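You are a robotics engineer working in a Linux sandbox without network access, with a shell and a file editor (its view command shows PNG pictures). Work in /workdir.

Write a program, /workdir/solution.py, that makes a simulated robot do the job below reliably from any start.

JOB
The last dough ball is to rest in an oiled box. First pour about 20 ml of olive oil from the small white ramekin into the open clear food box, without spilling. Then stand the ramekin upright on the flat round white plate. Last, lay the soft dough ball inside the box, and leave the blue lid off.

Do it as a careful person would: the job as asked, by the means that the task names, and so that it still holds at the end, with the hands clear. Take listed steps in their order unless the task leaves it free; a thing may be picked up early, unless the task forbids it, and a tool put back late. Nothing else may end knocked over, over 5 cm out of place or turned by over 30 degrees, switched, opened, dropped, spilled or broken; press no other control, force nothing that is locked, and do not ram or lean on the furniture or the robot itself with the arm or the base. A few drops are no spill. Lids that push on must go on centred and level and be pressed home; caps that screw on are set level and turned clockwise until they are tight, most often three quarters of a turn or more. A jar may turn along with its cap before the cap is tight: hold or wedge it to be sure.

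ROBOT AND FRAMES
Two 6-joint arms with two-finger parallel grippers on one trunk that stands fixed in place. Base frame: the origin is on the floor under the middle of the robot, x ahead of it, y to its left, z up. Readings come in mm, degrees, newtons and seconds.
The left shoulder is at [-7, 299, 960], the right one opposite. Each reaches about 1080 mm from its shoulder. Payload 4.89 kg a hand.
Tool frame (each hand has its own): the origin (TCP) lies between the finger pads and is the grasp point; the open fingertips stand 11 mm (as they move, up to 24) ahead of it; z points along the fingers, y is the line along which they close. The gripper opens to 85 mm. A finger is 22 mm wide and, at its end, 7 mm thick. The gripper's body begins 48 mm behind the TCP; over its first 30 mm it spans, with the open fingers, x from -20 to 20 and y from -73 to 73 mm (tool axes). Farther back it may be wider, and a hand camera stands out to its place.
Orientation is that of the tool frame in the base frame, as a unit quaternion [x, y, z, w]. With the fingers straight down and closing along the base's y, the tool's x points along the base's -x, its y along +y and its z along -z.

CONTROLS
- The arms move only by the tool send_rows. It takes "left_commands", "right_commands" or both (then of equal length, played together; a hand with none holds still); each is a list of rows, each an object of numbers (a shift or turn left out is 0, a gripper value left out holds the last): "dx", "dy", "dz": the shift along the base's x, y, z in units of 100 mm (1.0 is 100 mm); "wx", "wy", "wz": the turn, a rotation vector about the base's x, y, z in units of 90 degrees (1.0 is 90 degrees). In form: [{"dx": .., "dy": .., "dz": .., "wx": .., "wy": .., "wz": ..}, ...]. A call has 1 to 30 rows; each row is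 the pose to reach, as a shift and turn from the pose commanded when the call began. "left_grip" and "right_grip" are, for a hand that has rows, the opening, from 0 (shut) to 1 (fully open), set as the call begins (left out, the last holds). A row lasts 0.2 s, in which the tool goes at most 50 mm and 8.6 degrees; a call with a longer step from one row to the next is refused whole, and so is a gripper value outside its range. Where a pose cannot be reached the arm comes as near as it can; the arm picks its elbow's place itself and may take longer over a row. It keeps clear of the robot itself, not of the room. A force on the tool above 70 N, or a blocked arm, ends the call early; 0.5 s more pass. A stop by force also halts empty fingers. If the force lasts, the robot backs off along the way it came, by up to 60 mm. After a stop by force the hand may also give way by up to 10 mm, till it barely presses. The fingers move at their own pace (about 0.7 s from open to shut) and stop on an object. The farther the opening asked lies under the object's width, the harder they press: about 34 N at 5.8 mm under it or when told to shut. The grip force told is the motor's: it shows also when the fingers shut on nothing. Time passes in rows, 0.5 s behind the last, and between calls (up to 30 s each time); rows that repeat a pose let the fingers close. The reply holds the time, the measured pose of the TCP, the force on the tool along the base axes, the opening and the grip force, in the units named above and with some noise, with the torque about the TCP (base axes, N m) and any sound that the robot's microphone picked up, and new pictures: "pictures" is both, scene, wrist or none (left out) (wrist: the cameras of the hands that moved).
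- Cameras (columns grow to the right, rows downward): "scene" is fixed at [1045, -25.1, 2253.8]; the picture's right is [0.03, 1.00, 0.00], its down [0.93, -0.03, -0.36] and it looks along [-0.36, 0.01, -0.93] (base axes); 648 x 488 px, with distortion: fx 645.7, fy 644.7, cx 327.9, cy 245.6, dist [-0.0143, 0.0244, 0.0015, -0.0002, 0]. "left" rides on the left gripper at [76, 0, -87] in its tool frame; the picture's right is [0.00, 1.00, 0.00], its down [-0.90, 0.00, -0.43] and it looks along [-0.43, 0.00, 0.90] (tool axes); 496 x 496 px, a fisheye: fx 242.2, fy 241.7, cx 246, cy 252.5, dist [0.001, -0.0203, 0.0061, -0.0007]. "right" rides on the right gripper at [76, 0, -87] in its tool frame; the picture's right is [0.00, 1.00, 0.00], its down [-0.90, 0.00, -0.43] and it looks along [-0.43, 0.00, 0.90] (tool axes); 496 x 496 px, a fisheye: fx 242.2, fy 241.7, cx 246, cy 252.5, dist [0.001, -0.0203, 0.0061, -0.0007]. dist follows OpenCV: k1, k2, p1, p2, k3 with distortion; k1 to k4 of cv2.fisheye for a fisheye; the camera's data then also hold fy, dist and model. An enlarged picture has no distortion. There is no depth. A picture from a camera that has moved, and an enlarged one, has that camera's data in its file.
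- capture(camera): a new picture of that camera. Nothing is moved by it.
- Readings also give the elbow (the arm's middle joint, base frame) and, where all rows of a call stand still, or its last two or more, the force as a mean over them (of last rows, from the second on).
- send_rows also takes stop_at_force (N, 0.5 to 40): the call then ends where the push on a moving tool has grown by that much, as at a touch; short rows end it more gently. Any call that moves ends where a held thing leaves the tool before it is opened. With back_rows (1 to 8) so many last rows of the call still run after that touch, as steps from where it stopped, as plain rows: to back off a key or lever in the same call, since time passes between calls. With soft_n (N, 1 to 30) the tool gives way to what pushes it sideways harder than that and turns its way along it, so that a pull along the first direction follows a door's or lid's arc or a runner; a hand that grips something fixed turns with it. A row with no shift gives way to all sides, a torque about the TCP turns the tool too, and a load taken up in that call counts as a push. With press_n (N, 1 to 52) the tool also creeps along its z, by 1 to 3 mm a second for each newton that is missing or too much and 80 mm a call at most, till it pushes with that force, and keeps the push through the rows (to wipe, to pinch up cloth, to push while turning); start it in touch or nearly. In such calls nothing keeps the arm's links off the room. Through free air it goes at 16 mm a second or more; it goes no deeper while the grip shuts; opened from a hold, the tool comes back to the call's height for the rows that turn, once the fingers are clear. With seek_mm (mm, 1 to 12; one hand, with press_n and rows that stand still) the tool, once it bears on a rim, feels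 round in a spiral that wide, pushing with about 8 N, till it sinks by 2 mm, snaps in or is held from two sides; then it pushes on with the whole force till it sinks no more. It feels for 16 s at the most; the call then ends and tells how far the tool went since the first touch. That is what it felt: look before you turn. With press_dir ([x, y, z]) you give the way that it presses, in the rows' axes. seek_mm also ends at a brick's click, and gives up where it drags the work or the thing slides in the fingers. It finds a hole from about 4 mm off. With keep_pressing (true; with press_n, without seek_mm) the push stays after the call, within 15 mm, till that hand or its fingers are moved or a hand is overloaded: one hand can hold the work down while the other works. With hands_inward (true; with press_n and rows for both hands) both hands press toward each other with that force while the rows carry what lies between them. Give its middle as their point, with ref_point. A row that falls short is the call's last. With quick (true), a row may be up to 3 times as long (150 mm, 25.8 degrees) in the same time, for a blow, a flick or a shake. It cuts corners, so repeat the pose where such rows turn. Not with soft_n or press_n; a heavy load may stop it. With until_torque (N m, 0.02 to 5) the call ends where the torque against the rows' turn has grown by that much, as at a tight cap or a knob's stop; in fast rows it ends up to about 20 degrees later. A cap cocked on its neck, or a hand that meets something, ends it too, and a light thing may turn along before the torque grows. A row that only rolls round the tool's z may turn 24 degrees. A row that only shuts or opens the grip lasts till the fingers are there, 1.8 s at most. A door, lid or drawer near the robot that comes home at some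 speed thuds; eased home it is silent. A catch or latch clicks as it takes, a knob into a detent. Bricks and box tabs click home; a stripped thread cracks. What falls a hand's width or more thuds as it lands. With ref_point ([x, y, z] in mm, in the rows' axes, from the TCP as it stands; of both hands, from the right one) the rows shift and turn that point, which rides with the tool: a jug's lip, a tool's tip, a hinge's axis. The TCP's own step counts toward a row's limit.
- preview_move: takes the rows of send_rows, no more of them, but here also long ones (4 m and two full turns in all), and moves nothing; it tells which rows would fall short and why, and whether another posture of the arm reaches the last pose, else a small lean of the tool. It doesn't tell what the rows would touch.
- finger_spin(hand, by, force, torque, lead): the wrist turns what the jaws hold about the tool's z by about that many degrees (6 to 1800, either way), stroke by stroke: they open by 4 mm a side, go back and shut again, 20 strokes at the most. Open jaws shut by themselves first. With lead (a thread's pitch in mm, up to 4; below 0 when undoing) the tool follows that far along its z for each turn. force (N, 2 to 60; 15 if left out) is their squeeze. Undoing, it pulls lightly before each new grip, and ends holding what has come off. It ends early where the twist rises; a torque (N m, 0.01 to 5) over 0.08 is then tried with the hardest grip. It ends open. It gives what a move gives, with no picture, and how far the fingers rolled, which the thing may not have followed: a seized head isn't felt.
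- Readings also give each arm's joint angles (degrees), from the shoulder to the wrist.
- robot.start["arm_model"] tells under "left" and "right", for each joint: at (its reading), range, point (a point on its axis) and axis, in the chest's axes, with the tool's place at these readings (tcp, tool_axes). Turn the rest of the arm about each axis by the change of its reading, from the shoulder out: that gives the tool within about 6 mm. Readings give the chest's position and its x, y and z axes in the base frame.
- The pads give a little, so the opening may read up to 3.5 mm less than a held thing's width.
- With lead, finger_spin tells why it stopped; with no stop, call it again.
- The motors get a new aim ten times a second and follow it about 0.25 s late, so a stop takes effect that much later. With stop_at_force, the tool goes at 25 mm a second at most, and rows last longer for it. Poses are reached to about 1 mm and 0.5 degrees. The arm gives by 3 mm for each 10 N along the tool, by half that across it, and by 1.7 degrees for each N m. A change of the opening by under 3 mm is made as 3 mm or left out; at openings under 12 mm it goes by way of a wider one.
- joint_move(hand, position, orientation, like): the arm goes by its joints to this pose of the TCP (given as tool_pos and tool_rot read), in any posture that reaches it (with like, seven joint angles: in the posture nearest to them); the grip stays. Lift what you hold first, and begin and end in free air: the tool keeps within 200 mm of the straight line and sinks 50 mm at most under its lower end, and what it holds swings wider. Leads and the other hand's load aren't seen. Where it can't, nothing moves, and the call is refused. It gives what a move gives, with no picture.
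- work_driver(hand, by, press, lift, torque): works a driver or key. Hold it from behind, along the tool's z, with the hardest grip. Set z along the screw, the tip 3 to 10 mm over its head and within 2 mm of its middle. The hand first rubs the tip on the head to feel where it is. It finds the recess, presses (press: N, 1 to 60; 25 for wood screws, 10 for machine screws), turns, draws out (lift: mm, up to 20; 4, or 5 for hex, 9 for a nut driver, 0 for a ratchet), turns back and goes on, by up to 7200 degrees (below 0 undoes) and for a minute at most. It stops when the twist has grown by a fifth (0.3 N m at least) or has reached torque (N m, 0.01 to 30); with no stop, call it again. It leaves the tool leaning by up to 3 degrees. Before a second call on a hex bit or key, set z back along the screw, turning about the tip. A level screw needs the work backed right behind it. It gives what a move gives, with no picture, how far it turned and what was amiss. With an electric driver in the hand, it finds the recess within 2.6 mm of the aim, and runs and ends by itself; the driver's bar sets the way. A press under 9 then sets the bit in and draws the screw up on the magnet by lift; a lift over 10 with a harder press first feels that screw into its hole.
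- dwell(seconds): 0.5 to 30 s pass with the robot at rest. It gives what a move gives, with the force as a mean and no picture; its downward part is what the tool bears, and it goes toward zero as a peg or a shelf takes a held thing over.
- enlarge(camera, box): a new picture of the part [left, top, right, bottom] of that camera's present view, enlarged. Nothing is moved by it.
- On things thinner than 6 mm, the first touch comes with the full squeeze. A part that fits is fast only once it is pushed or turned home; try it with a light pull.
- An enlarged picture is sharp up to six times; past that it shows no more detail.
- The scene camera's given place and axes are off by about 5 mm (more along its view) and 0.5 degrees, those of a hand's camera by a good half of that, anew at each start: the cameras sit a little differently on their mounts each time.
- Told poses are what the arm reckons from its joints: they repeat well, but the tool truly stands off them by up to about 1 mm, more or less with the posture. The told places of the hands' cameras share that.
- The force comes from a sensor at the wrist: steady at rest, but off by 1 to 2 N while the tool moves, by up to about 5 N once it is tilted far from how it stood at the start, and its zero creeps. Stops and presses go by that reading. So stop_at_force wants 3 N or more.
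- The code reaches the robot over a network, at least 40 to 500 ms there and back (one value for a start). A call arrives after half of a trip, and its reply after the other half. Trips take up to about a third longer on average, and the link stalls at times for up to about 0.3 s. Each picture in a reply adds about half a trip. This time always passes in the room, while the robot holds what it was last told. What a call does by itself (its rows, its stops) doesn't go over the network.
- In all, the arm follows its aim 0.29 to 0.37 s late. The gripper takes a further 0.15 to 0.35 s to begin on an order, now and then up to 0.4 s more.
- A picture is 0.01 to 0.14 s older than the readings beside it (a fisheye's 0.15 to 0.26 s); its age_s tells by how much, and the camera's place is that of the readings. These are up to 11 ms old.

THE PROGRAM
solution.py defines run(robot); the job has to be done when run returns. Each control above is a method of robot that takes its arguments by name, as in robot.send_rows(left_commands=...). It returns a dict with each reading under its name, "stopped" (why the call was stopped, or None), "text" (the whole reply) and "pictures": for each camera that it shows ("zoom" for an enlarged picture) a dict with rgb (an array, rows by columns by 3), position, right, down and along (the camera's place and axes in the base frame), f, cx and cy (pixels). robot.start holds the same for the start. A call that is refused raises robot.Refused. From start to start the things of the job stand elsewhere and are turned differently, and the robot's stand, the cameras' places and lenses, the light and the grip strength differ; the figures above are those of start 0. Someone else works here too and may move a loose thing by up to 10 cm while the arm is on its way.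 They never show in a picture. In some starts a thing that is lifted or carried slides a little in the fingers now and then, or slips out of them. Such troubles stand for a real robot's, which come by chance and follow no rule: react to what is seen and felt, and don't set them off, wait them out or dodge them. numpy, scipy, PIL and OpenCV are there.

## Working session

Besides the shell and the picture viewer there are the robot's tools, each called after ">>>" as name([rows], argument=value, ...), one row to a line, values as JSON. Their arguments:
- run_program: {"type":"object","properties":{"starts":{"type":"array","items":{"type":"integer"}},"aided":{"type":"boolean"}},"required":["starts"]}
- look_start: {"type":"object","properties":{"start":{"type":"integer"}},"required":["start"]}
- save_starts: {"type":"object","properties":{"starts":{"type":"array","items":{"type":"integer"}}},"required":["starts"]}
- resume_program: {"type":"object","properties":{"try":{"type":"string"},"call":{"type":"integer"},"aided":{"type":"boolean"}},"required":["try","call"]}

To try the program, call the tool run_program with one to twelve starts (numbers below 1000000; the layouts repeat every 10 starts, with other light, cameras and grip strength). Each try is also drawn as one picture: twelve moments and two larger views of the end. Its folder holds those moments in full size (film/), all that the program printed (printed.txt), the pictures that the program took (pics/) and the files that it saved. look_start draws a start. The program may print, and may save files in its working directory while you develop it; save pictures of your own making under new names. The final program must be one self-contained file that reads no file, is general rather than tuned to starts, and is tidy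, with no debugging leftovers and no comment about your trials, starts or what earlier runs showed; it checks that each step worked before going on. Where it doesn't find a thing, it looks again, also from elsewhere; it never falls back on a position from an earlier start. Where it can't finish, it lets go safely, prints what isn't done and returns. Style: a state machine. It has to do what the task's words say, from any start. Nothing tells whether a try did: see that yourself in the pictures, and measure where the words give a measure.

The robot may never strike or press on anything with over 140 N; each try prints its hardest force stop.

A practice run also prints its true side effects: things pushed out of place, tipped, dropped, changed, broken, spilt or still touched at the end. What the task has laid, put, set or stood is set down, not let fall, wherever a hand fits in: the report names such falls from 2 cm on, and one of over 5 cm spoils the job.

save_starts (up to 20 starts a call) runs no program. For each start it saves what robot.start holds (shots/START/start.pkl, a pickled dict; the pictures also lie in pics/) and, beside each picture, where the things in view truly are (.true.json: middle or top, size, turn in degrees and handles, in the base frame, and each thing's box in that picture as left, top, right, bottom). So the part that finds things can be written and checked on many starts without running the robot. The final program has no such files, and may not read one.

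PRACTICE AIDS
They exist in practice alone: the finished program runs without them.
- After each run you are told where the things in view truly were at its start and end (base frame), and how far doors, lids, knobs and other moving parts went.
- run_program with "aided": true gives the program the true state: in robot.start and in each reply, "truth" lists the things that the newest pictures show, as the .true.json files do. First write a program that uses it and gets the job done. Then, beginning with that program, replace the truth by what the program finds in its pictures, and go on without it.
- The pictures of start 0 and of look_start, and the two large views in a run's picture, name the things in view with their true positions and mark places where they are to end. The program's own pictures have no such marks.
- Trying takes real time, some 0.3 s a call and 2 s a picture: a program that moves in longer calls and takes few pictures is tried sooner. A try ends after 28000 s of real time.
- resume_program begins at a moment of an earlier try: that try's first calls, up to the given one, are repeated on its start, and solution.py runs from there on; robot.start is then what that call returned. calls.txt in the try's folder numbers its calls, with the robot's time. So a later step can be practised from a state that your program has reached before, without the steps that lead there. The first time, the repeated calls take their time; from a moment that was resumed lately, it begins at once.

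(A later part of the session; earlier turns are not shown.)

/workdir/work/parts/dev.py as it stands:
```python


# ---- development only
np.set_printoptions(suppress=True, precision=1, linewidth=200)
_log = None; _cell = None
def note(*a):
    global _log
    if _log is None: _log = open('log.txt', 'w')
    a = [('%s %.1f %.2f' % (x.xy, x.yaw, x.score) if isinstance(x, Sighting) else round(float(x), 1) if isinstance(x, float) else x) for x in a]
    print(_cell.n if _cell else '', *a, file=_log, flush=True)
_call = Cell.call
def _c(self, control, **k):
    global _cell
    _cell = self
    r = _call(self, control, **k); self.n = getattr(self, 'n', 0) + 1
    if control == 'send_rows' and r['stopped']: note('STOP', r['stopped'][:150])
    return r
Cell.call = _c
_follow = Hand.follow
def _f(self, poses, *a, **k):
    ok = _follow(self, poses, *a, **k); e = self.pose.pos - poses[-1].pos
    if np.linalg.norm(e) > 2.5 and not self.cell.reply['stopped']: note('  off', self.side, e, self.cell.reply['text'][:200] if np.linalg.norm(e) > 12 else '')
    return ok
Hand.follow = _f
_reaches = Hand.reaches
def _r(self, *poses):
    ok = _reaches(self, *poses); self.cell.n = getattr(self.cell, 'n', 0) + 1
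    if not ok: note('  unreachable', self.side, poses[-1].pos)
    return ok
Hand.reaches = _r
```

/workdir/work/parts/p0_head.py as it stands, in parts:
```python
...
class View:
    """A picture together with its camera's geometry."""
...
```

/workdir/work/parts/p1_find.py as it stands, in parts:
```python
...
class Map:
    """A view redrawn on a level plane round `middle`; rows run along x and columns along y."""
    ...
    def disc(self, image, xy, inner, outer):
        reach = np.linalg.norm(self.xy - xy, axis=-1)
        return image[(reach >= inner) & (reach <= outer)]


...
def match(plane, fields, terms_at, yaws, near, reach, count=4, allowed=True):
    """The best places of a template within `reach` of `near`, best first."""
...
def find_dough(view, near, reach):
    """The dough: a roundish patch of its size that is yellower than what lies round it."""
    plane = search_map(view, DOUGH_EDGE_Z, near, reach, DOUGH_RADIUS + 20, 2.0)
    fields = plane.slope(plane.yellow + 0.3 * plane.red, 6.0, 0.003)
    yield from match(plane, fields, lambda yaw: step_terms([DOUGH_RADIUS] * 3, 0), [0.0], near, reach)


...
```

```bash
cd /workdir/work; cat parts/p2_cup.py parts/p3_robot.py
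```

```text
# ---------------------------------------------------------------- the ramekin close up

def edge_outline(view, cup, edge, spokes):
    """Pixels and outward image normals of one of the ramekin's edges, as the camera sees it."""
    spokes = unit(spokes - np.outer(spokes @ cup.axis, cup.axis))
    core = cup.rim + edge.height * cup.axis + edge.radius * spokes
    across = unit(np.cross(np.cross(cup.axis, spokes), core - view.origin))
    across *= np.sign((across * spokes).sum(1, keepdims=True))
    points = core + edge.rounding * across
    pixels = view.project(points)
    return pixels, unit(view.project(points + across) - pixels)


def off_gripper(view):
    """Mask of the pixels that don't show the dark gripper."""
    bright = blur(view.rgb.max(-1), 1.0)
    dark = ndimage.binary_opening(bright < 0.33 * np.percentile(bright, 90), iterations=3)
    return ~ndimage.binary_dilation(dark, iterations=4)


class CupFit:
    """Fits the pose of the ramekin between the fingers to its edges in the hand camera's picture."""

    def __init__(self, view, guess, fingers):
        self.view, self.guess = view, guess
        self.clear = off_gripper(view).astype(np.float32)
        green = view.log[..., 1] - view.log[..., 2]
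        warm = view.log[..., 0] - view.log[..., 2]
        dry = blur(cv2.dilate(green, np.ones((7, 7))), 2) < np.median(green) + 0.2
        self.slopes = {sigma: [np.gradient(blur(view.log.mean(-1), sigma))[::-1],
                               [g * dry for g in np.gradient(blur(warm, sigma + 0.5))[::-1]]]
                       for sigma in (1.2, 3.0)}
        spokes = ring(guess.axis, 150)
        spokes = spokes[spokes @ unit(fingers - guess.rim) < 0.75]
        sight = view.origin - guess.rim
        side = spokes @ unit(sight - (sight @ guess.axis) * guess.axis)
        self.spokes = [spokes[(side >= edge.side[0]) & (side <= edge.side[1])] for edge in CUP_EDGES]
        self.tilts = ring(guess.axis, 4)[:2]

    def cup(self, x):
        return Cup(self.guess.rim + x[:3], turn(x[3:] @ self.tilts, 1).apply(self.guess.axis))

    def outlines(self, x):
        cup = self.cup(x)
        return [edge_outline(self.view, cup, *part) for part in zip(CUP_EDGES, self.spokes)]

    def strength(self, edge, pixels, normals, sigma=1.2):
        value = sum(weight * (sample(gx, pixels) * normals[..., 0] + sample(gy, pixels) * normals[..., 1])
                    for weight, (gx, gy) in zip((edge.bright, edge.warm), self.slopes[sigma]) if weight)
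        return value * sample(self.clear, pixels) * self.view.shows(pixels)

    def support(self, x):
        """For each edge, how well the picture bears it out, from -1 to 1."""
        return np.array([soft(self.strength(edge, *line), 0.01).sum()
                         / max(sample(self.clear, line[0]).sum(), 12)
                         for edge, line in zip(CUP_EDGES, self.outlines(x))])

    def rough_poses(self, count):
        """Distinct good poses round the guess: an evolving swarm, with a linearised projection."""
        steps = [self.outlines(step) for step in np.eye(5)]
        probes = []
        for i, (pixels, normals) in enumerate(self.outlines(np.zeros(5))):
            pick = np.linspace(0, len(pixels) - 1, 14).astype(int)
            rates = np.stack([step[i][0] - pixels for step in steps], -1)
            probes.append((CUP_EDGES[i], pixels[pick], normals[pick], rates[pick]))
        random = np.random.default_rng(0)
        poses = random.uniform(-1, 1, (24000, 5)) * [9, 9, 9, 9, 9]
        for keep, spread in ((600, 1.0), (300, 0.5), (300, 0.0)):
            total = sum(soft(self.strength(edge, pixels + np.einsum('pij,nj->npi', rates, poses),
                                           normals, 3.0), 0.005).sum(1)
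                        for edge, pixels, normals, rates in probes)
            best = poses[np.argsort(-total)[:keep]]
            poses = np.concatenate([best + random.normal(0, spread, best.shape) * min(i, 1) for i in range(16)])
        chosen = []
        for pose in best:
            if all(np.linalg.norm(pose - other) > 3 for other in chosen):
                chosen.append(pose)
        return chosen[:count]

    def marks(self, x, reach):
        """The strongest edge pixel within reach of each outline point, and whether it counts."""
        offsets = np.arange(-reach, reach + 0.1, 0.5)
        seen, counts = [], []
        for edge, (pixels, normals) in zip(CUP_EDGES, self.outlines(x)):
            lines = pixels[:, None] + offsets[:, None] * normals[:, None]
            value = self.strength(edge, lines, normals[:, None]) * (1 - 0.5 * (offsets / reach) ** 2)
            seen.append(lines[np.arange(len(lines)), value.argmax(1)])
            counts.append(soft(np.maximum(value.max(1), 0), 0.012) * sample(self.clear, pixels))
        return np.concatenate(seen), np.concatenate(counts)

    def misses(self, x, seen):
        pixels, normals = map(np.concatenate, zip(*self.outlines(x)))
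        return ((seen - pixels) * normals).sum(1)

    def refine(self, x):
        for reach in (9, 6, 4, 3):
            seen, counts = self.marks(x, reach)
            x = least_squares(lambda p: np.r_[self.misses(p, seen) * counts, 0.1 * (p - x)],
                              x, loss='soft_l1', f_scale=reach / 5, max_nfev=8).x
        return x


def fit_cup(view, guess, fingers):
    """The held ramekin's pose, or None where the picture doesn't bear one out."""
    fit = CupFit(view, guess, fingers)
    x = max(map(fit.refine, [np.zeros(5), *fit.rough_poses(5)]), key=lambda p: fit.support(p).sum())
    return fit.cup(x), fit.support(x)


def oil_volume(tilt, level):
    """Oil in the tilted ramekin with its surface `level` above the middle of the floor."""
    x = (np.arange(200) + 0.5) / 100 * CUP_BORE - CUP_BORE
    depth = (level + x * np.sin(np.radians(tilt))) / np.cos(np.radians(tilt))
    return float((np.maximum(depth, 0) * 2 * np.sqrt(CUP_BORE ** 2 - x * x)).sum() * CUP_BORE / 1e5)


def oil_levels(view, cup):
    """Height of the oil's edge above the middle of the floor, as seen on the floor and on the wall."""
    pixels = np.stack(np.meshgrid(*(np.arange(n) for n in view.size)), -1).reshape(-1, 2)
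    rays = view.rays(pixels)
    eye = view.origin - cup.rim
    eye_up, ray_up = eye @ cup.axis, rays @ cup.axis
    eye_flat, ray_flat = eye - eye_up * cup.axis, rays - np.outer(ray_up, cup.axis)

    def radius_at(height):
        return np.linalg.norm(eye_flat + ray_flat * ((height - eye_up) / ray_up)[:, None], axis=1)

    a, b, c = (ray_flat ** 2).sum(1), ray_flat @ eye_flat, eye_flat @ eye_flat - CUP_BORE ** 2
    to_wall = (np.sqrt(np.maximum(b * b - a * c, 0)) - b) / a
    to_floor = (CUP_FLOOR - eye_up) / ray_up
    hits = view.origin + rays * np.minimum(to_wall, to_floor)[:, None]
    height = hits[:, 2] - (cup.rim + CUP_FLOOR * cup.axis)[2]
    depth = (hits - cup.rim) @ cup.axis

    green = blur(view.log[..., 1] - view.log[..., 2], 1.0).ravel()
    clear = off_gripper(view).ravel()
    seen = clear & (radius_at(-3.0) < CUP_BORE - 1)
    white = np.median(green[(np.abs(radius_at(-1.0) - CUP_WALL_RADIUS) < 1) & clear])
    wet = green > white + 0.09
    levels = []
    for part in (radius_at(CUP_FLOOR) < CUP_BORE - 3, (depth > CUP_FLOOR + 3) & (depth < CUP_STEP)):
        h, w = height[seen & part], wet[seen & part]
        if min(w.sum(), (~w).sum()) < 300:
            levels.append(None)
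            continue
        order = np.argsort(h)
        levels.append(float(h[order][np.cumsum(np.where(w[order], 1, -1)).argmax()]))
    return levels, (wet & seen).reshape(view.rgb.shape[:2]), seen.reshape(view.rgb.shape[:2])


# ---------------------------------------------------------------- the robot

class Unfinished(Exception):
    """The job can't go on."""


class Pose(namedtuple('Pose', 'pos rot')):
    """A pose of a TCP."""

    def shifted(self, shift):
        return Pose(self.pos + shift, self.rot)

    def at_height(self, z):
        return Pose(at_height(self.pos, z), self.rot)

    def to_base(self, cup):
        return Cup(self.pos + self.rot.apply(cup.rim), self.rot.apply(cup.axis))

    def to_tool(self, cup):
        return Cup(self.rot.inv().apply(cup.rim - self.pos), self.rot.inv().apply(cup.axis))


def tool_turn(yaw, lean=0.0):
    """Fingers down, then leant toward the heading `yaw`; the camera is on the opposite side."""
    return turn(UP, yaw) * turn([0, 1, 0], -lean) * FINGERS_DOWN


def viewpoint(target, yaw, slant, distance):
    """The pose from which a hand's camera sees `target` past the fingers, `slant` off the vertical."""
    rot = tool_turn(yaw, max(slant - 20.0, 0.0))
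    sight = np.sin(np.radians(slant)) * heading(yaw) - np.cos(np.radians(slant)) * UP
    return Pose(target - distance * sight - rot.apply(CAMERA_ON_TOOL), rot)


def eased(count):
    """Fractions of a move that starts and ends gently."""
    t = np.arange(1, count + 1) / count
    return t * t * (3 - 2 * t)


class Cell:
    """The robot with its latest readings, its hands and its cameras."""

    def __init__(self, robot):
        self.robot, self.reply = robot, robot.start
        self.left, self.right = Hand(self, 'left'), Hand(self, 'right')
        self.lenses = {name: View(picture) for name, picture in robot.start['pictures'].items()}
        self.mounts = {}
        for hand in (self.left, self.right):
            lens, (pos, rot) = self.lenses[hand.side], hand.pose
            self.mounts[hand.side] = hand, rot.inv().apply(lens.origin - pos), rot.inv().apply(lens.axes)

    def call(self, control, **arguments):
        self.reply = {**self.reply, **getattr(self.robot, control)(**arguments)}
        return self.reply

    def wait(self, seconds):
        self.call('dwell', seconds=seconds)

    def picture(self, camera):
        return View(self.call('capture', camera=camera)['pictures'][camera])

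    def close_up(self, camera, point, radius):
        """An enlarged view of the ball of this radius round a point, or the whole view."""
        lens = self.lenses[camera]
        if camera in self.mounts:
            hand, origin, axes = self.mounts[camera]
            lens.origin, lens.axes = hand.pose.pos + hand.pose.rot.apply(origin), hand.pose.rot.apply(axes)
        outline = lens.project(point + radius * ring(unit(point - lens.origin), 24))
        low, high = np.maximum(outline.min(0), 0), np.minimum(outline.max(0), lens.size)
        if (high - low).min() < 40 or (high - low).max() > 0.75 * lens.size[0]:
            return self.picture(camera)
        try:
            reply = self.call('enlarge', camera=camera, box=[int(v) for v in (*low, *high)])
        except self.robot.Refused:
            return self.picture(camera)
        return View(reply['pictures']['zoom'])


class Hand:
    """One arm. `aim` is the commanded pose, from which the rows of a call are counted."""

    def __init__(self, cell, side):
        self.cell, self.side = cell, side
        self.aim = self.pose

    def reading(self, name):
        return self.cell.reply[f'{self.side}_{name}']

    @property
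    def pose(self):
        return Pose(np.array(self.reading('tool_pos'), float), Rotation.from_quat(self.reading('tool_rot')))

    @property
    def opening(self):
        return self.reading('gripper_width')

    def lift_force(self):
        """Upward force on the tool at rest."""
        self.cell.wait(0.6)
        return self.reading('mean force')[2]

    def rows(self, poses):
        steps = [np.r_[(pos - self.aim.pos) / 100, (rot * self.aim.rot.inv()).as_rotvec(degrees=True) / 90]
                 for pos, rot in poses]
        return [dict(zip(('dx', 'dy', 'dz', 'wx', 'wy', 'wz'), map(float, step))) for step in steps]

    def reaches(self, *poses):
        """Whether the arm can go through these poses, one after the other."""
        try:
            reply = self.cell.robot.preview_move(**{f'{self.side}_commands': self.rows(poses)})
        except self.cell.robot.Refused:
            return False
        return 'every row is in reach' in reply['text']

    def follow(self, poses, opening=None, hold=2, **options):
        """Plays the poses as rows; False if the call was stopped."""
        poses = list(poses) + [poses[-1]] * hold
        if opening is not None:
            options[f'{self.side}_grip'] = opening / FULL_OPENING
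        for first in range(0, len(poses), 30):
            chunk = poses[first:first + 30]
            reply = self.cell.call('send_rows', **{f'{self.side}_commands': self.rows(chunk)}, **options)
            if reply['stopped'] or np.linalg.norm(self.pose.pos - chunk[-1].pos) > 12:
                self.aim = self.pose
                return False
            self.aim = chunk[-1]
        return True

    def go(self, goal, speed=220.0, spin=38.0, **options):
        """Moves in a straight line at up to `speed` mm/s and `spin` degrees/s; False if it fell short."""
        shift, twist = goal.pos - self.aim.pos, (goal.rot * self.aim.rot.inv()).as_rotvec(degrees=True)
        count = int(np.ceil(1.5 * max(np.linalg.norm(shift) / speed, np.linalg.norm(twist) / spin, 1e-3) / ROW_TIME))
        return self.follow([Pose(self.aim.pos + t * shift, turn(twist, t) * self.aim.rot)
                            for t in eased(count)], **options)

    def set_opening(self, opening, seconds=1.2):
        return self.follow([self.aim], opening=opening, hold=int(seconds / ROW_TIME))

    def travel(self, goal, **options):
        """Goes to a pose by way of the free air above the things; False if it can't."""
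        top = max(CRUISE_Z, goal.pos[2])
        route = [goal.at_height(top)] + [goal] * bool(top > goal.pos[2])
        if self.aim.pos[2] < CRUISE_Z - 5:
            route.insert(0, self.aim.at_height(CRUISE_Z))
        return self.reaches(*route) and all(self.go(pose, **options) for pose in route)
```

```bash
cd /workdir/work; cat parts/p4_job.py; cat dev.py build.sh; ls; ls ../runs | tail -30
```

```text
# ---------------------------------------------------------------- the job

Thing = namedtuple('Thing', 'name finder z radius sure')
BOX = Thing('food box', find_box, BOX_RIM_Z - 20, 120.0, 0.64)
PLATE = Thing('plate', find_plate, PLATE_RIM_Z, 105.0, 0.76)
RAMEKIN = Thing('ramekin', find_cup, TABLE_Z + 35, 55.0, 0.7)
DOUGH = Thing('dough ball', find_dough, DOUGH_EDGE_Z, 85.0, 0.76)


def finger_reach(opening):
    """How far the fingertips stand ahead of the TCP."""
    return float(np.interp(opening, [0, 20, 40, 60, 85], [24.0, 23.7, 21.8, 18.3, 11.0]))


def pose_for_cup(held, rim, lip_heading, tilt):
    """The pose that puts the held ramekin's rim there, tilted away from the fingers."""
    lip = unit(np.cross(held.axis, np.cross([0, 1, 0], held.axis)))
    in_tool = Rotation.from_matrix(np.column_stack([lip, np.cross(held.axis, lip), held.axis]))
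    rot = turn(UP, lip_heading) * turn([0, 1, 0], tilt) * in_tool.inv()
    return Pose(rim - rot.apply(held.rim), rot)


def tilt_to_keep(volume):
    """The tilt at which the ramekin keeps this much oil and lets the rest run over its lip."""
    def surplus(tilt):
        a = np.radians(tilt)
        return oil_volume(tilt, LIP_HEIGHT * np.cos(a) - LIP_RADIUS * np.sin(a)) - volume
    return brentq(surplus, 0, 88) if surplus(88) < 0 else 88.0


class Job:
    """The state machine: each state is a method that returns the next state."""

    def __init__(self, robot):
        self.cell = Cell(robot)
        self.left, self.right = self.cell.left, self.cell.right
        self.seen = {}
        self.held = None
        self.oil_at_first = None
        self.poured = 0.0

    # ------------------------------------------------------------ looking

    def spot(self, thing, camera, reach=MOVED_AT_MOST, near=None, refine=False):
        """Looks for a thing round its last known place, and notes it if it is there."""
        near = self.seen[thing].xy if near is None else near
        view = self.cell.close_up(camera, at_height(near, thing.z), thing.radius + 0.8 * reach)
        best = next(thing.finder(view, near, reach), None)
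        note('spot', thing.name, camera, best)
        if best is None:
            return False
        unmoved = thing in self.seen and gap(best.xy, self.seen[thing].xy) < (25 if camera == 'scene' else 10)
        if best.score < thing.sure - 0.14 * unmoved:
            return False
        if refine or not unmoved:
            self.seen[thing] = best
        return True

    def scan(self, thing, camera):
        """Searches the whole table in one picture and checks the candidates enlarged."""
        candidates = list(thing.finder(self.cell.picture(camera), np.array(TABLE_MIDDLE), np.inf))
        return any(self.spot(thing, camera, 40.0, candidate.xy) for candidate in candidates[:3])

    def search(self, thing, hands):
        """Finds a thing anywhere on the table, if need be with the cameras of these free hands."""
        if self.scan(thing, 'scene'):
            return
        for lean in (5.0, 25.0):
            for hand in hands:
                side = np.sign(PARK[hand.side][1])
                for y in (330.0, 120.0):
                    if hand.travel(Pose(np.array([560.0, side * y, 1300.0]), tool_turn(0, lean))):
                        if self.scan(thing, hand.side):
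                            return
                self.park(hand)
        raise Unfinished(f'the {thing.name} is nowhere to be seen')

    def inspect(self, thing, hand, stations, refine=False):
        """Looks at a thing with a free hand's camera, from one station after another."""
        for station in stations:
            pose = viewpoint(at_height(self.seen[thing].xy, thing.z), *station)
            if hand.travel(pose, opening=FULL_OPENING) and self.spot(thing, hand.side, refine=refine):
                return True
        return False

    def confirm(self, thing, watcher):
        """Makes sure of a thing's place while the other hand is at work near it."""
        if not (self.spot(thing, watcher.side) or self.spot(thing, 'scene')
                or self.inspect(thing, watcher, SIDE_VIEWS[watcher.side])):
            self.search(thing, [watcher])

    def park(self, hand):
        hand.travel(Pose(np.array(PARK[hand.side]), tool_turn(0)))

    def survey(self):
        for hand in (self.left, self.right):
            self.park(hand)
        for thing in (RAMEKIN, PLATE, DOUGH, BOX):
            self.search(thing, [self.left, self.right])
        self.inspect(BOX, self.right, TOP_VIEWS, True)
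        self.inspect(BOX, self.right, SIDE_VIEWS['right'])
        return self.take_ramekin

    # ------------------------------------------------------------ the ramekin

    def grip_pose(self, lip_heading):
        rim = at_height(self.seen[RAMEKIN].xy, TABLE_Z + CUP_HEIGHT)
        return pose_for_cup(CUP_AS_GRIPPED, rim, lip_heading, 0.0)

    def take_ramekin(self):
        hand = self.left
        if not self.inspect(RAMEKIN, hand, [(yaw, slant, 260.0) for yaw, slant in ((45, 12), (0, 20), (-30, 30))], True):
            self.park(hand)
            self.search(RAMEKIN, [hand])
        for lip_heading in LIP_HEADING + np.array([0, 25, -25, -50, 50, -80, -110]):
            grip = self.grip_pose(lip_heading)
            if hand.reaches(grip.shifted(80 * UP), grip, grip.at_height(CRUISE_Z)):
                break
        else:
            raise Unfinished('the ramekin is out of reach')
        if not hand.go(grip.shifted(80 * UP), opening=CUP_OPENING) or not self.spot(RAMEKIN, 'left', 60.0, refine=True):
            return self.take_ramekin
        if gap(self.grip_pose(lip_heading).pos, grip.pos) > 12:
            return self.take_ramekin
        grip = self.grip_pose(lip_heading)
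        hand.go(grip.shifted(32 * UP), speed=100)
        if not hand.go(grip, speed=35, stop_at_force=6):
            hand.go(grip.shifted(80 * UP), speed=60)
            return self.take_ramekin
        hand.set_opening(0, 1.6)
        self.held, self.lip_heading = CUP_AS_GRIPPED, lip_heading
        note('shut', hand.opening, hand.reading('grasp_force'), hand.reading('wrist_force'))
        self.look_in_hand()
        hand.go(grip.shifted(15 * UP), speed=25)
        self.look_in_hand()
        hand.go(self.cup_pose(self.seen[RAMEKIN].xy, CARRY_Z, lip_heading), speed=80)
        return self.pour

    def cup_pose(self, xy, z, lip_heading=LIP_HEADING):
        return pose_for_cup(self.held, at_height(xy, z), lip_heading, 0.0)

    def pour_pose(self, tilt):
        """The lip as near the box's middle as the arm reaches at this tilt, the foot just above the box."""
        home = LEFT_PIVOT - self.seen[BOX].xy
        toward, a = heading(bearing(home)), np.radians(tilt)
        short = max(np.linalg.norm(home) - (LEVEL_REACH + REACH_PER_DEGREE * tilt), 8.0)
        lip = at_height(self.seen[BOX].xy, CARRY_Z - CUP_HEIGHT * (1 - np.cos(a))) + short * toward
        rim = lip - CUP_RADIUS * (np.cos(a) * toward - np.sin(a) * UP)
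        return pose_for_cup(self.held, rim, bearing(home), tilt)

    def tip(self, start, end, rate):
        if gap(self.left.aim.pos, self.pour_pose(start).pos) > 8:
            self.left.go(self.pour_pose(start), speed=80, spin=12)
        count = int(np.ceil(1.5 * abs(end - start) / rate / ROW_TIME))
        return self.left.follow([self.pour_pose(start + t * (end - start)) for t in eased(count)])

    def look_in_hand(self):
        pose = self.left.pose
        guess = pose.to_base(self.held)
        view = self.cell.close_up('left', guess.rim - 14 * guess.axis, 56.0)
        cup, support = fit_cup(view, guess, pose.pos)
        held = pose.to_tool(cup)
        note('inhand', (support * 10).round(), held.rim, held.axis[:2] * 57.3, 'tilt %.1f' % tilt_of(cup.axis), self.left.opening)
        if np.sort(support)[2] > 0.8:
            self.held = held
        return view, cup

    def gauge(self):
        view, cup = self.look_in_hand()
        volumes = [oil_volume(tilt_of(cup.axis), level) for level in oil_levels(view, cup)[0] if level is not None]
        note('oil', np.round(volumes, 1))
        return float(np.mean(volumes))

    def pour(self):
        hand = self.left
        self.confirm(BOX, self.right)
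        hand.go(self.pour_pose(0), speed=140)
        self.confirm(BOX, self.right)
        self.tip(0, 14, 12)
        self.cell.wait(1)
        self.gauge()
        self.tip(14, 27, 12)
        self.cell.wait(1.5)
        self.oil_at_first = left = self.gauge()
        keep = self.oil_at_first - OIL_WANTED
        tilt = tilt_to_keep(keep + 1.5)
        for _ in range(5):
            self.confirm(BOX, self.right)
            brink = tilt_to_keep(left) - 3
            self.tip(27, brink, 12)
            self.tip(brink, tilt, 4)
            self.cell.wait(5)
            self.tip(tilt, 27, 20)
            self.cell.wait(1.5)
            left = self.gauge()
            note('poured', round(self.oil_at_first - left, 1), 'at', round(tilt, 1))
            if left < keep + 1.5:
                break
            tilt += tilt_to_keep(keep) - tilt_to_keep(left)
        self.tip(27, 14, 12)
        self.cell.wait(1.5)
        self.gauge()
        self.tip(14, 0, 12)
        return self.stand_ramekin

    def stand_ramekin(self):
        hand = self.left
        self.confirm(PLATE, self.right)
        hand.go(self.cup_pose(self.seen[PLATE].xy, CARRY_Z), speed=160)
        self.look_in_hand()
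        self.spot(PLATE, 'left')
        self.spot(PLATE, 'scene')
        self.confirm(PLATE, self.right)
        hand.go(self.cup_pose(self.seen[PLATE].xy, PLATE_RIM_Z + CUP_HEIGHT + 8), speed=80)
        hand.go(self.cup_pose(self.seen[PLATE].xy, TABLE_Z + CUP_HEIGHT - 8), speed=14, stop_at_force=4)
        note('set', hand.pose.to_base(self.held).rim, hand.reading('wrist_force'))
        hand.set_opening(CUP_OPENING)
        hand.go(hand.aim.shifted(70 * UP), speed=60)
        self.spot(RAMEKIN, 'left', 60.0, self.seen[PLATE].xy)
        return self.take_dough

    # ------------------------------------------------------------ the dough

    def pinch_pose(self, xy, tip_z, opening, yaw, lean):
        rot = tool_turn(yaw, lean)
        return Pose(at_height(xy, tip_z) - finger_reach(opening) * rot.apply(UP), rot)

    def take_dough(self):
        hand = self.right
        self.inspect(BOX, self.left, SIDE_VIEWS['left'])
        self.inspect(BOX, hand, TOP_VIEWS, True)
        self.inspect(DOUGH, hand, [(10, 35, 330), (30, 45, 380)], True)
        xy = self.seen[DOUGH].xy
        yaw = bearing(xy - RIGHT_PIVOT) - 8
        for lean in LEANS:
            if hand.reaches(*(self.pinch_pose(xy + 8 * heading(yaw)[:2], z, 0, yaw, lean) for z in (1010, 910))):
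                break
        note('lean', lean)
        hand.go(self.pinch_pose(xy, 1000, PINCH_OPEN, yaw, lean), opening=PINCH_OPEN)
        self.spot(DOUGH, 'right', 60.0, refine=True)
        xy = self.seen[DOUGH].xy
        hand.go(self.pinch_pose(xy, DOUGH_TOP_Z + 10, PINCH_OPEN, yaw, lean), speed=100)
        self.unloaded = hand.lift_force()
        hand.go(self.pinch_pose(xy, PINCH_Z, PINCH_OPEN, yaw, lean), speed=35)
        note('down', hand.pose.pos, hand.lift_force() - self.unloaded)
        hand.go(self.pinch_pose(xy, PINCH_Z - 2, PINCH_GAP, yaw, lean), speed=10, opening=PINCH_GAP, hold=12)
        note('shut', hand.pose.pos, hand.lift_force() - self.unloaded, hand.opening, hand.reading('grasp_force'))
        hand.go(hand.aim.shifted(45 * UP), speed=30)
        note('lift', hand.lift_force() - self.unloaded, hand.opening, hand.reading('grasp_force'))
        hand.go(self.pinch_pose(xy - 60 * heading(yaw)[:2], DOUGH_CARRY_Z, PINCH_GAP, yaw, lean), speed=80)
        note('up', hand.lift_force() - self.unloaded, hand.opening, hand.reading('grasp_force'))
        self.lean, self.yaw = lean, yaw
        return self.lay_dough

    def lay_dough(self):
        hand = self.right
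        self.confirm(BOX, self.left)
        box = self.seen[BOX]
        yaw = min((box.yaw + half + skew for half in (-360, -180, 0, 180) for skew in (-DOUGH_SKEW, DOUGH_SKEW)),
                  key=lambda angle: abs(angle - self.yaw))
        hand.go(self.pinch_pose(box.xy, DOUGH_CARRY_Z, PINCH_GAP, yaw, self.lean), speed=140, spin=25)
        self.confirm(BOX, self.left)
        box = self.seen[BOX]
        note('over', hand.lift_force() - self.unloaded, hand.opening, hand.reading('grasp_force'))
        hand.go(self.pinch_pose(box.xy, BOX_RIM_Z + 45, PINCH_GAP, yaw, self.lean), speed=60)
        hand.go(self.pinch_pose(box.xy, BOX_FLOOR_Z + 15, PINCH_GAP, yaw, self.lean), speed=35, stop_at_force=LAY_FORCE)
        note('touch', hand.pose.pos, hand.lift_force() - self.unloaded)
        hand.set_opening(RELEASE_OPEN, 2.0)
        note('open', hand.lift_force() - self.unloaded)
        hand.go(hand.aim.shifted(20 * UP), speed=20)
        note('rise', hand.lift_force() - self.unloaded)
        hand.go(hand.aim.shifted(90 * UP), speed=60)
        note('away', hand.lift_force() - self.unloaded)
        self.inspect(BOX, hand, TOP_VIEWS[:1])
        self.park(hand)
        self.park(self.left)
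        return None


def run(robot):
    job = Job(robot)
    state = job.survey
    while state:
        state = state()
cd /workdir/work/parts; cat p0_head.py p1_find.py p2_cup.py p3_robot.py p4_job.py "$@" > /workdir/solution.py; cd /workdir; python3 -c "import solution"; rm -rf __pycache__
a.png
boxo.py
build.sh
calcup.py
expo.py
fit0.py
lib0.py
m0.png
m1.png
m2.png
m3.png
mont.py
obox.py
parts
prof.py
tbox2.py
tbox3.py
tcup.py
tfind.py
vbox.py
007_start10
008_start0
008_start21
008_start22
008_start23
008_start24
008_start25
008_start26
008_start27
008_start28
008_start29
009_start24
012_start0
012_start1
012_start2
012_start3
012_start5
012_start7
013_start0
014_start9
015_start30
015_start31
015_start32
015_start33
015_start34
015_start35
015_start36
015_start37
015_start38
015_start39cat: dev.py: No such file or directory
```

```bash
cd /workdir/work; cat parts/dev.py; cat ../runs/015_start33/log.txt; ls ../runs/015_start33; ls ../runs/015_start33/pics | head -80; cat ../runs/015_start33/printed.txt | head; sed -n 1,200p ../runs/015_start33/calls.txt | cut -c1-140
```

```text
# ---- development only
np.set_printoptions(suppress=True, precision=1, linewidth=200)
_log = None; _cell = None
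def note(*a):
    global _log
    if _log is None: _log = open('log.txt', 'w')
    a = [('%s %.1f %.2f' % (x.xy, x.yaw, x.score) if isinstance(x, Sighting) else round(float(x), 1) if isinstance(x, float) else x) for x in a]
    print(_cell.n if _cell else '', *a, file=_log, flush=True)
_call = Cell.call
def _c(self, control, **k):
    global _cell
    _cell = self
    r = _call(self, control, **k); self.n = getattr(self, 'n', 0) + 1
    if control == 'send_rows' and r['stopped']: note('STOP', r['stopped'][:150])
    return r
Cell.call = _c
_follow = Hand.follow
def _f(self, poses, *a, **k):
    ok = _follow(self, poses, *a, **k); e = self.pose.pos - poses[-1].pos
    if np.linalg.norm(e) > 2.5 and not self.cell.reply['stopped']: note('  off', self.side, e, self.cell.reply['text'][:200] if np.linalg.norm(e) > 12 else '')
    return ok
Hand.follow = _f
_reaches = Hand.reaches
def _r(self, *poses):
    ok = _reaches(self, *poses); self.cell.n = getattr(self.cell, 'n', 0) + 1
    if not ok: note('  unreachable', self.side, poses[-1].pos)
    return ok
Hand.reaches = _r
6 spot ramekin scene [721.7  66.8] 1.1 0.98
8 spot plate scene [618.1 324.6] 0.7 1.00
10 spot dough ball scene [ 918.  -283.8] 0.4 0.94
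12 spot food box scene [ 671.1 -152.4] 82.0 0.79
15 spot food box right [ 684.  -149.5] 82.4 0.82
18 spot food box right [ 684.7 -152.1] 82.1 0.71
21 spot ramekin left [735.7  69.8] -0.5 0.98
24 spot ramekin left [736.   70.1] 1.2 0.85
27 shut 6.8 21.2 [-0.2, 0.0, 0.5]
28 inhand [10.  9. 10.  9. 10. 10.] [-0.1 40.5 -2.5] [-0.9  3.4] tilt 1.2 6.8
30 inhand [10.  9. -2.  9. 10. 10.] [-0.6 40.7 -0.9] [-1.2  3.5] tilt 1.7 6.8
32 spot food box right [ 684.8 -152.3] 81.9 0.76
34 spot food box right [ 685.4 -152.2] 82.3 0.59
37 inhand [10. 10. 10.  9. 10. 10.] [-0.4 40.9 -0.7] [-1.1  3.6] tilt 14.1 6.8
37 oil [25.  19.8]
40 inhand [ 9. 10. 10.  9. 10. 10.] [-0.3 40.8 -0.9] [-1.3  3.7] tilt 27.0 6.8
40 oil [32.7 34.6]
41 spot food box right [ 684.8 -153.8] 82.3 0.56
48 inhand [ 9. 10. 10.  9. 10. 10.] [-0.2 40.9 -0.8] [-1.2  3.6] tilt 26.9 6.8
48 oil [13.4 15.1]
48 poured 19.4 at 58.4
51 inhand [ 9. 10. 10.  9. 10. 10.] [-0.1 41.  -0.5] [-1.2  3.5] tilt 14.1 6.8
51 oil [12.3 14.3]
53 spot plate right [569.6 327.9] 1.8 0.58
54 spot plate scene [618.  324.5] 0.2 1.00
56 inhand [10.  9.  9. -2. 10. 10.] [-0.3 40.6  1.1] [1.8 4.3] tilt 3.3 6.1
57 spot plate left [630.4 326.3] -0.9 0.77
58 spot plate scene [618.1 328.1] 0.9 0.82
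59 spot plate right [631.5 324.2] 0.4 0.86
61 STOP stopped in row 12 (left hand): the force on the tool changed by as much as was asked; the commanded pose now lies on the row's line, as far along as t
61 set [630.  326.2 955.2] [-0.8, -0.1, -2.5]
64 spot ramekin left [628.9 323.8] -0.3 0.72
68 spot food box left [ 685.1 -147.4] 83.0 0.88
71 spot food box right [ 684.6 -149.7] 82.1 0.83
74 spot dough ball right [ 931.7 -280.3] -0.6 0.95
75   unreachable right [ 939.7 -280.1  934. ]
76 lean 8.0
78 spot dough ball right [ 933.  -279.6] 0.2 0.95
81   off right [0.4 0.  6.7] 
82 down [ 931.7 -279.6  935. ] 10.2
83   off right [0.2 0.4 6.9] 
84 shut [ 929.9 -279.2  944.6] 10.9 12.2 18.5
86 lift -3.1 10.9 11.1
88 up -2.7 9.9 9.7
89 spot food box left [ 686.1 -147.5] 82.1 0.90
91 spot food box left [ 684.7 -146. ] 82.8 0.60
92 over -2.8 9.9 9.6
94 STOP stopped in row 18 (right hand): the force on the tool changed by as much as was asked; the commanded pose now lies on the row's line, as far along as 
95 touch [ 682.5 -152.1  960. ] -0.8
97 open -0.4
99 rise -0.6
101 away -0.3
105 spot food box right [ 684.8 -149.1] 82.2 0.83
calls.txt
film
film.png
log.txt
pics
printed.txt
solution.py
000_left.json
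000_left.png
000_right.json
000_right.png
000_scene.json
000_scene.png
006_scene.json
006_scene.png
007_zoom.json
007_zoom.png
008_scene.json
008_scene.png
009_zoom.json
009_zoom.png
010_scene.json
010_scene.png
011_zoom.json
011_zoom.png
012_scene.json
012_scene.png
013_zoom.json
013_zoom.png
017_zoom.json
017_zoom.png
021_zoom.json
021_zoom.png
025_zoom.json
025_zoom.png
028_zoom.json
028_zoom.png
034_zoom.json
034_zoom.png
036_zoom.json
036_zoom.png
039_zoom.json
039_zoom.png
041_zoom.json
041_zoom.png
045_zoom.json
045_zoom.png
049_zoom.json
049_zoom.png
050_zoom.json
050_zoom.png
061_zoom.json
061_zoom.png
065_zoom.json
065_zoom.png
067_zoom.json
067_zoom.png
068_zoom.json
068_zoom.png
072_zoom.json
072_zoom.png
073_zoom.json
073_zoom.png
074_zoom.json
074_zoom.png
075_zoom.json
075_zoom.png
081_zoom.json
081_zoom.png
087_zoom.json
087_zoom.png
090_zoom.json
090_zoom.png
094_zoom.json
094_zoom.png
098_zoom.json
098_zoom.png
112_zoom.json
112_zoom.png
114_zoom.json
114_zoom.png
131_zoom.json
131_zoom.png
1 0.2 s preview_move
2 2.9 s send_rows
3 3.1 s preview_move
4 6.0 s send_rows
5 6.2 s capture
6 6.9 s enlarge
7 7.3 s capture
8 7.8 s enlarge
9 8.2 s capture
10 8.7 s enlarge
11 9.1 s capture
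12 10.3 s enlarge
13 10.9 s preview_move
14 14.7 s send_rows
15 15.0 s enlarge
16 15.6 s preview_move
17 20.1 s send_rows
18 20.3 s enlarge
19 20.9 s preview_move
20 25.5 s send_rows
21 25.7 s enlarge
22 26.2 s preview_move
23 28.3 s send_rows
24 28.5 s enlarge
25 30.8 s send_rows
26 33.6 s send_rows
27 36.9 s send_rows
28 37.1 s enlarge
29 40.7 s send_rows
30 40.9 s enlarge
31 44.9 s send_rows
32 45.1 s enlarge
33 49.0 s send_rows
34 49.1 s enlarge
35 52.5 s send_rows
36 54.3 s dwell
37 54.5 s enlarge
38 58.9 s send_rows
39 61.1 s dwell
40 61.3 s enlarge
41 62.8 s enlarge
42 66.2 s send_rows
43 73.1 s send_rows
44 75.0 s send_rows
45 80.7 s dwell
46 84.4 s send_rows
47 86.7 s dwell
48 86.9 s enlarge
49 91.2 s send_rows
50 93.5 s dwell
51 93.7 s enlarge
52 98.0 s send_rows
53 98.2 s enlarge
54 98.6 s enlarge
55 104.2 s send_rows
56 104.5 s enlarge
57 105.9 s enlarge
58 106.3 s enlarge
59 106.7 s enlarge
60 109.3 s send_rows
61 112.5 s send_rows
62 115.2 s send_rows
63 118.3 s send_rows
64 118.5 s enlarge
65 118.9 s preview_move
66 120.8 s send_rows
67 126.9 s send_rows
68 127.1 s enlarge
69 127.6 s preview_move
70 132.1 s send_rows
71 132.3 s enlarge
72 132.9 s preview_move
73 135.7 s send_rows
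74 135.9 s enlarge
75 136.3 s preview_move
76 136.5 s preview_move
77 138.9 s send_rows
78 139.2 s enlarge
79 141.4 s send_rows
80 142.7 s dwell
81 145.3 s send_rows
82 146.7 s dwell
83 152.6 s send_rows
84 154.0 s dwell
85 158.4 s send_rows
86 159.7 s dwell
87 163.4 s send_rows
88 164.7 s dwell
89 164.9 s enlarge
90 169.7 s send_rows
91 170.0 s enlarge
92 171.7 s dwell
93 174.3 s send_rows
94 179.1 s send_rows
95 180.4 s dwell
96 184.3 s send_rows
97 185.6 s dwell
98 188.5 s send_rows
99 189.8 s dwell
100 193.5 s send_rows
101 194.8 s dwell
102 195.1 s preview_move
103 196.5 s send_rows
104 200.0 s send_rows
105 200.3 s enlarge
106 200.8 s preview_move
107 204.9 s send_rows
108 205.1 s preview_move
109 209.4 s send_rows
```

```bash
cd /workdir/runs; for k in " set " " lift " " up " " over " " touch " " rise " " away " " down " ; do echo "== $k"; grep -h -- "$k" 015_start3*/log.txt | cut -d' ' -f3- | tr '\n' ';'; echo; done; echo; for d in 015_start3*; do grep " oil " $d/log.txt | cut -d' ' -f3- | tr '\n' ' '; echo; done; python3 - <<'E'
import json,glob
d=json.load(open(sorted(glob.glob('/workdir/shots/3/pics/*scene.true.json')+glob.glob('/workdir/shots/3/*scene.true.json'))[0]))
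print(json.dumps(d)[:1800])
E
```

```text
==  set 
[658.9 229.4 959.8] [-0.2, 0.5, -1.5];[554.6 273.  955.7] [-0.1, -0.3, -2.1];[639.1 301.6 955.6] [-1.0, -0.6, -1.3];[630.  326.2 955.2] [-0.8, -0.1, -2.5];[577.3 411.4 951.7] [0.0, -0.7, -0.4];[641.1 322.3 952.3] [0.6, 0.3, -1.4];[613.2 240.3 954.2] [0.1, -0.6, -1.7];[527.8 199.6 952.4] [-0.3, -0.2, -1.4];[523.4 444.1 953.1] [-0.1, -0.3, -2.3];[647.4 178.4 951.1] [0.1, 0.1, -1.1];
==  lift 
-3.1 6.9 19.8;-2.9 11.0 14.1;-2.5 8.4 18.5;-3.1 10.9 11.1;-3.1 9.3 18.0;-2.6 7.6 14.2;-2.4 9.9 11.8;-2.7 8.0 18.8;-3.1 8.0 18.8;-2.8 9.4 16.4;
==  up 
-3.0 6.9 19.3;-3.0 11.0 13.4;-2.2 8.4 18.3;-2.7 9.9 9.7;-3.3 9.3 17.2;-3.0 7.6 14.4;-2.7 9.2 9.7;-3.0 8.0 18.5;-3.3 8.0 18.4;-2.8 9.4 16.2;
==  over 
-2.8 6.9 19.5;-2.9 10.6 13.5;-2.4 8.4 18.1;-2.8 9.9 9.6;-3.3 9.3 17.4;-2.9 7.2 14.0;-2.2 9.2 10.0;-2.7 8.0 18.2;-2.7 8.0 18.9;-2.6 9.1 15.8;
==  touch 
[ 607.8 -178.2  958.2] -0.8;[533.8 -72.2 960.8] -0.8;[ 648.8 -130.9  958.1] -0.2;[ 682.5 -152.1  960. ] -0.8;[ 591.6 -131.5  956.8] -0.6;[ 633.3 -175.7  958.2] -0.3;[ 634.7 -202.5  959.6] 0.4;[ 544.9 -254.3  957.9] -0.8;[ 525.2 -105.8  958.6] -0.7;[ 611.1 -254.2  957.4] -0.4;
==  rise 
-0.7;-0.5;-0.2;-0.6;-0.7;-0.4;-0.2;-0.8;-0.7;-1.0;
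==  away 
-0.9;-1.3;-0.3;-0.3;-1.1;-0.2;-0.5;-0.9;-0.9;-1.0;
==  down 
[ 885.2 -235.9  935.1] 9.9;[ 834.1 -179.9  935.5] 10.6;[ 931.6 -231.6  934.8] 11.9;[ 931.7 -279.6  935. ] 10.2;[ 885.2 -180.2  935.9] 11.0;[ 927.2 -180.6  935.9] 10.4;[ 879.7 -228.3  935.3] 10.3;[ 831.  -280.8  935.2] 11.3;[ 832.2 -180.   935.1] 11.2;[ 888.2 -279.8  935.5] 10.6;

[22.7 14.6] [35.4 33.5] [14.8 15. ] [9.3 1.5] 
[25.1] [34.3 35.2] [15.5 17.1] [13.6 15.9] [12.8  6.2] 
[25.1 18.9] [35.1 34.5] [13.9 15.8] [10.9  3.1] 
[25.  19.8] [32.7 34.6] [13.4 15.1] [12.3 14.3] 
[27.2 23.7] [34.6 35.6] [14.7 15.5] [12.2  5.7] 
[23.7 19.6] [34.7 34. ] [14.5 15.4] [10.1  2.5] 
[24.5] [33.7 33.8] [14.7 16.1] [11.9 13.3] [11.9 14.1] 
[19.1] [35.3 34.3] [15.9 16.3] [12.2  5.1] 
[23.7] [33.2 34.2] [14.6 15.4] [12.1  6.4] 
[25.2 22.3] [31.7 34.7] [11.7 12.8] [10.8 12.2] 
{"time_s": 0.0, "things": [{"name": "oil ramekin", "centre": [736.0, 69.0, 923.0], "size": [90.0, 88.0, 46.0], "yaw": 163.0, "tilt": 0, "foot_top_z": [900.0, 946.0], "box": [343, 283, 387, 327]}, {"name": "food box", "centre": [686.0, -149.0, 934.0], "size": [182.0, 157.0, 68.0], "yaw": 82.0, "tilt": 0, "foot_top_z": [900.0, 968.0], "box": [208, 246, 303, 328]}, {"name": "side plate", "centre": [632.0, 326.0, 910.0], "size": [200.0, 197.0, 20.0], "yaw": 87.0, "tilt": 0, "foot_top_z": [900.0, 920.0], "box": [433, 206, 525, 296]}, {"name": "dough ball", "centre": [935.0, -279.0, 917.0], "corners": [[1003.0, -294.0, 911.0], [938.0, -207.0, 911.0], [869.0, -305.0, 911.0], [919.0, -349.0, 911.0]], "top_z": 938.0, "box": [163, 381, 236, 454]}, {"name": "basil sprig", "centre": [820.0, 376.0, 989.0], "size": [95.0, 62.0, 152.0], "yaw": -85.0, "tilt": 11, "foot_top_z": [904.0, 1074.0], "box": [495, 319, 561, 353]}, {"name": "lid", "centre": [700.0, -500.0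, 918.0], "size": [190.0, 165.0, 17.0], "yaw": -90.0, "tilt": 0, "foot_top_z": [910.0, 927.0], "box": [43, 267, 140, 350]}, {"name": "basil sprig", "centre": [862.0, 313.0, 997.0], "size": [76.0, 95.0, 165.0], "yaw": -111.0, "tilt": 39, "foot_top_z": [898.0, 1095.0], "box": [474, 334, 525, 387]}, {"name": "basil sprig", "centre": [853.0, 404.0, 999.0], "size": [110.0, 96.0, 165.0], "yaw": -103.0, "tilt": 15, "foot_top_z": [900.0, 1097.0], "box": [526, 322, 593, 374]}]}
```

```bash
cd /workdir; cat > solution.py <<'E'
import numpy as np
def run(robot):
    r = robot.send_rows(right_commands=[dict(dx=0.3*(i+1), dz=-0.05*(i+1)) for i in range(28)]+[dict(dx=8.4,dz=-1.4)]*2)
    print(r['stopped'], r['right_tool_pos']); print(r['text'][:700])
    r = robot.send_rows(right_commands=[dict(dx=-0.2*(i+1)) for i in range(15)]+[dict(dx=-3.0)]*2)
    print(r['stopped'], r['right_tool_pos'], r['right_tool_rot']); print(r['text'][:300])
E
```

```text
(no output)
```

>>> run_program(starts=[0])

```text
start 0: the program ran to its end; ended at 8 s after 2 calls; force stops 0; side effects: none; picture: runs/016_start0/film.png
truly, at the start (base frame, mm): oil ramekin middle [679.0, 12.0, 923.0], turned 70.0 degrees; food box middle [607.0, -184.0, 934.0], turned -2.0 degrees; side plate middle [650.0, 230.0, 910.0], turned -90.0 degrees; dough ball middle [885.0, -229.0, 917.0]
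truly, at the end (base frame, mm): oil ramekin middle [679.0, 12.0, 923.0], turned 70.0 degrees; food box middle [607.0, -184.0, 934.0], turned -2.0 degrees; side plate middle [650.0, 230.0, 910.0], turned -90.0 degrees; dough ball middle [885.0, -229.0, 917.0]; lid middle [650.0, -450.0, 918.0], turned -90.0 degrees
None [794.9, -266.7, 1228.5]
time_s: 3.7
left_tool_pos: [377.6, 91.4, 1304.0]
left_tool_rot: [0.0, 1.0, 0.0, 0.0]
left_wrist_force: [0.1, -0.3, -0.8]
left_moment: [0.02, 0.01, 0.0]
left_gripper_width: 85.2
left_grasp_force: 0.1
left_joint angles: [28.9, -2.7, 0.0, 68.4, 65.6, 90.0, 28.9]
left_elbow: [39.2, 423.9, 1385.1]
right_tool_pos: [794.9, -266.7, 1228.5]
right_tool_rot: [0.001, 1.0, 0.001, 0.001]
right_wrist_force: [0.0, 0.5, -0.1]
right_moment: [-0.09, 0.02, -0.01]
right_gripper_width: 85.2
right_grasp_force: 0.1
right_joint angles: [1.5, 50.8, 0.0, 1.1, 52.1, 89.9, 1.6]
right_elbow: [389.1, -404.1, 1228.0]
right hand out of reach, approached as far as the arm can: row 14 (row 14: joint 3 at its end (1 is at the 
None [494.5, -266.4, 1229.4] [0.001, 1.0, 0.001, 0.0]
time_s: 7.9
left_tool_pos: [377.3, 91.2, 1304.0]
left_tool_rot: [0.0, 1.0, 0.0, 0.0]
left_wrist_force: [-0.5, 0.2, 0.2]
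left_mean force: [-0.22, 0.33, 0.1]
left_moment: [-0.04, -0.07, -0.01]
left_gripper_width: 85.2
left_grasp_force: 0.0
left_joint angles: [29.0, -2.7, 0.0, 68.4, 65.6, 90.0, 29.0]
l
```

```bash
cd /workdir/runs; for d in 015_start3*; do echo $d $(grep "spot food box" $d/log.txt | tail -1) '|' $(grep "spot ramekin" $d/log.txt | tail -1) '|' $(grep inhand $d/log.txt | head -1 | cut -d']' -f2); done
cd /workdir; sh work/build.sh dev.py; cat > work/tend.py <<'E'
import sys, json, glob, re; sys.path.insert(0,'/workdir')
import numpy as np; from PIL import Image
import solution as S
def load(p):
    return S.View({**json.load(open(p[:-4]+'.json')),'rgb':np.array(Image.open(p).convert('RGB'))})
def truth(n):
    d=json.load(open(glob.glob(f'/workdir/shots/{n%10}/**/*scene.true.json',recursive=True)[0]))
    return {t['name']:np.array(t['centre']) for t in d['things']}
if __name__=='__main__':
  for d in sorted(glob.glob('/workdir/runs/015_start3*')):
    n=int(d[-2:]); t=truth(n); v=load(sorted(glob.glob(d+'/pics/*.png'))[-1])
    box=t['food box'][:2]
    f=list(S.find_dough(v,box,115.0))
    m=S.Map(v,S.BOX_FLOOR_Z,box,120,2.0)
    errs={}
    for line in open(d+'/log.txt'):
        g=re.match(r'(\d+) spot food box (\w+) \[\s*(\S+)\s+(\S+)\s*\] \S+ (\S+)',line)
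        if g: errs.setdefault(g[2],[]).append((np.array([float(g[3]),float(g[4])])-box).round().astype(int).tolist())
    print(n,[( (s.xy-box).round(), round(s.score,2)) for s in f[:2]], 'yellow %.2f'%np.median(m.disc(m.yellow,box,0,70)), 'mean %.0f'%v.rgb.mean(), 'Rtop',errs['right'][-2], 'L', errs.get('left'))
E
python3 work/tend.py
```

```text
015_start30 115 spot food box right [ 608. -185.6] -0.4 0.90 | 74 spot ramekin left None | [ 7.1 42.4 -6.5
015_start31 110 spot food box right [533.6 -72.1] 76.6 0.93 | 70 spot ramekin left [554.1 270.6] 0.1 0.64 | [ 1.9 42.3 -2.8
015_start32 112 spot food box right [ 652. -131.5] 146.9 0.96 | 70 spot ramekin left [639. 299.6] -0.3 0.70 | [-0.8 38.2 -2.7
015_start33 105 spot food box right [ 684.8 -149.1] 82.2 0.83 | 64 spot ramekin left [628.9 323.8] -0.3 0.72 | [-0.1 40.5 -2.5
015_start34 119 spot food box right [ 591.8 -131.9] 125.9 0.96 | 76 spot ramekin left [578.2 414.8] 0.5 0.72 | [-0.4 39.7 1.7
015_start35 105 spot food box right [ 637.8 -174. ] 167.6 0.95 | 64 spot ramekin left None | [ 4.9 42. 1.
015_start36 111 spot food box right [ 636.5 -201.8] 79.2 0.87 | 71 spot ramekin left [615.4 240.2] 0.6 0.62 | [ 4.2 39.9 -3.
015_start37 104 spot food box right [ 545. -254.5] 10.4 0.74 | 64 spot ramekin left [527.1 196.1] -0.7 0.54 | [ 1.2 42.3 1.5
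015_start38 103 spot food box right [ 524.7 -105.7] 84.4 0.93 | 63 spot ramekin left [519.7 424.9] 0.8 0.62 | [ 1. 43.1 -0.3
015_start39 105 spot food box right [ 610.5 -254.2] 49.1 0.90 | 65 spot ramekin left None | [-0.8 42.1 1.5
30 [(array([13., -2.]), 0.57), (array([-31.,   3.]), 0.46)] yellow -0.02 mean 167 Rtop [-1, -6] L [[1, 6], [0, 7], [0, 7]]
31 [(array([2., 6.]), 0.68), (array([2., 6.]), 0.68)] yellow 0.07 mean 120 Rtop [-1, 0] L [[-1, 1], [0, 1], [-1, 2]]
32 [(array([  7., -10.]), 0.63), (array([  7., -10.]), 0.63)] yellow 0.02 mean 156 Rtop [-1, -2] L [[-4, -2], [-4, -2], [-23, -3]]
33 [(array([ 0., -1.]), 0.76), (array([-57.,   4.]), 0.45)] yellow 0.02 mean 21 Rtop [-1, -1] L [[-1, 2], [0, 2], [-1, 3]]
34 [(array([ 6., -6.]), 0.64), (array([-19.,  30.]), 0.42)] yellow 0.05 mean 155 Rtop [1, -2] L [[-4, -3], [-4, -2], [-5, -1]]
35 [(array([-1.,  4.]), 0.63), (array([-1.,  4.]), 0.63)] yellow -0.04 mean 146 Rtop [-5, -1] L [[-3, 5], [-3, 5], [-3, 7]]
36 [(array([ 3., 15.]), 0.69), (array([ 3., 15.]), 0.69)] yellow 0.02 mean 147 Rtop [-4, 2] L [[-2, 0], [-1, 1], [-1, 2]]
37 [(array([-15.,  -5.]), 0.55), (array([11.,  2.]), 0.51)] yellow 0.05 mean 166 Rtop [-3, -1] L [[0, 1], [0, 1], [0, 2]]
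38 [(array([0., 6.]), 0.7), (array([0., 6.]), 0.7)] yellow 0.06 mean 133 Rtop [-2, -1] L [[0, 3], [0, 3], [1, 3]]
39 [(array([6., 3.]), 0.67), (array([-28.,   3.]), 0.55)] yellow 0.04 mean 111 Rtop [1, -1] L [[1, 0], [1, 0], [0, 1]]
```

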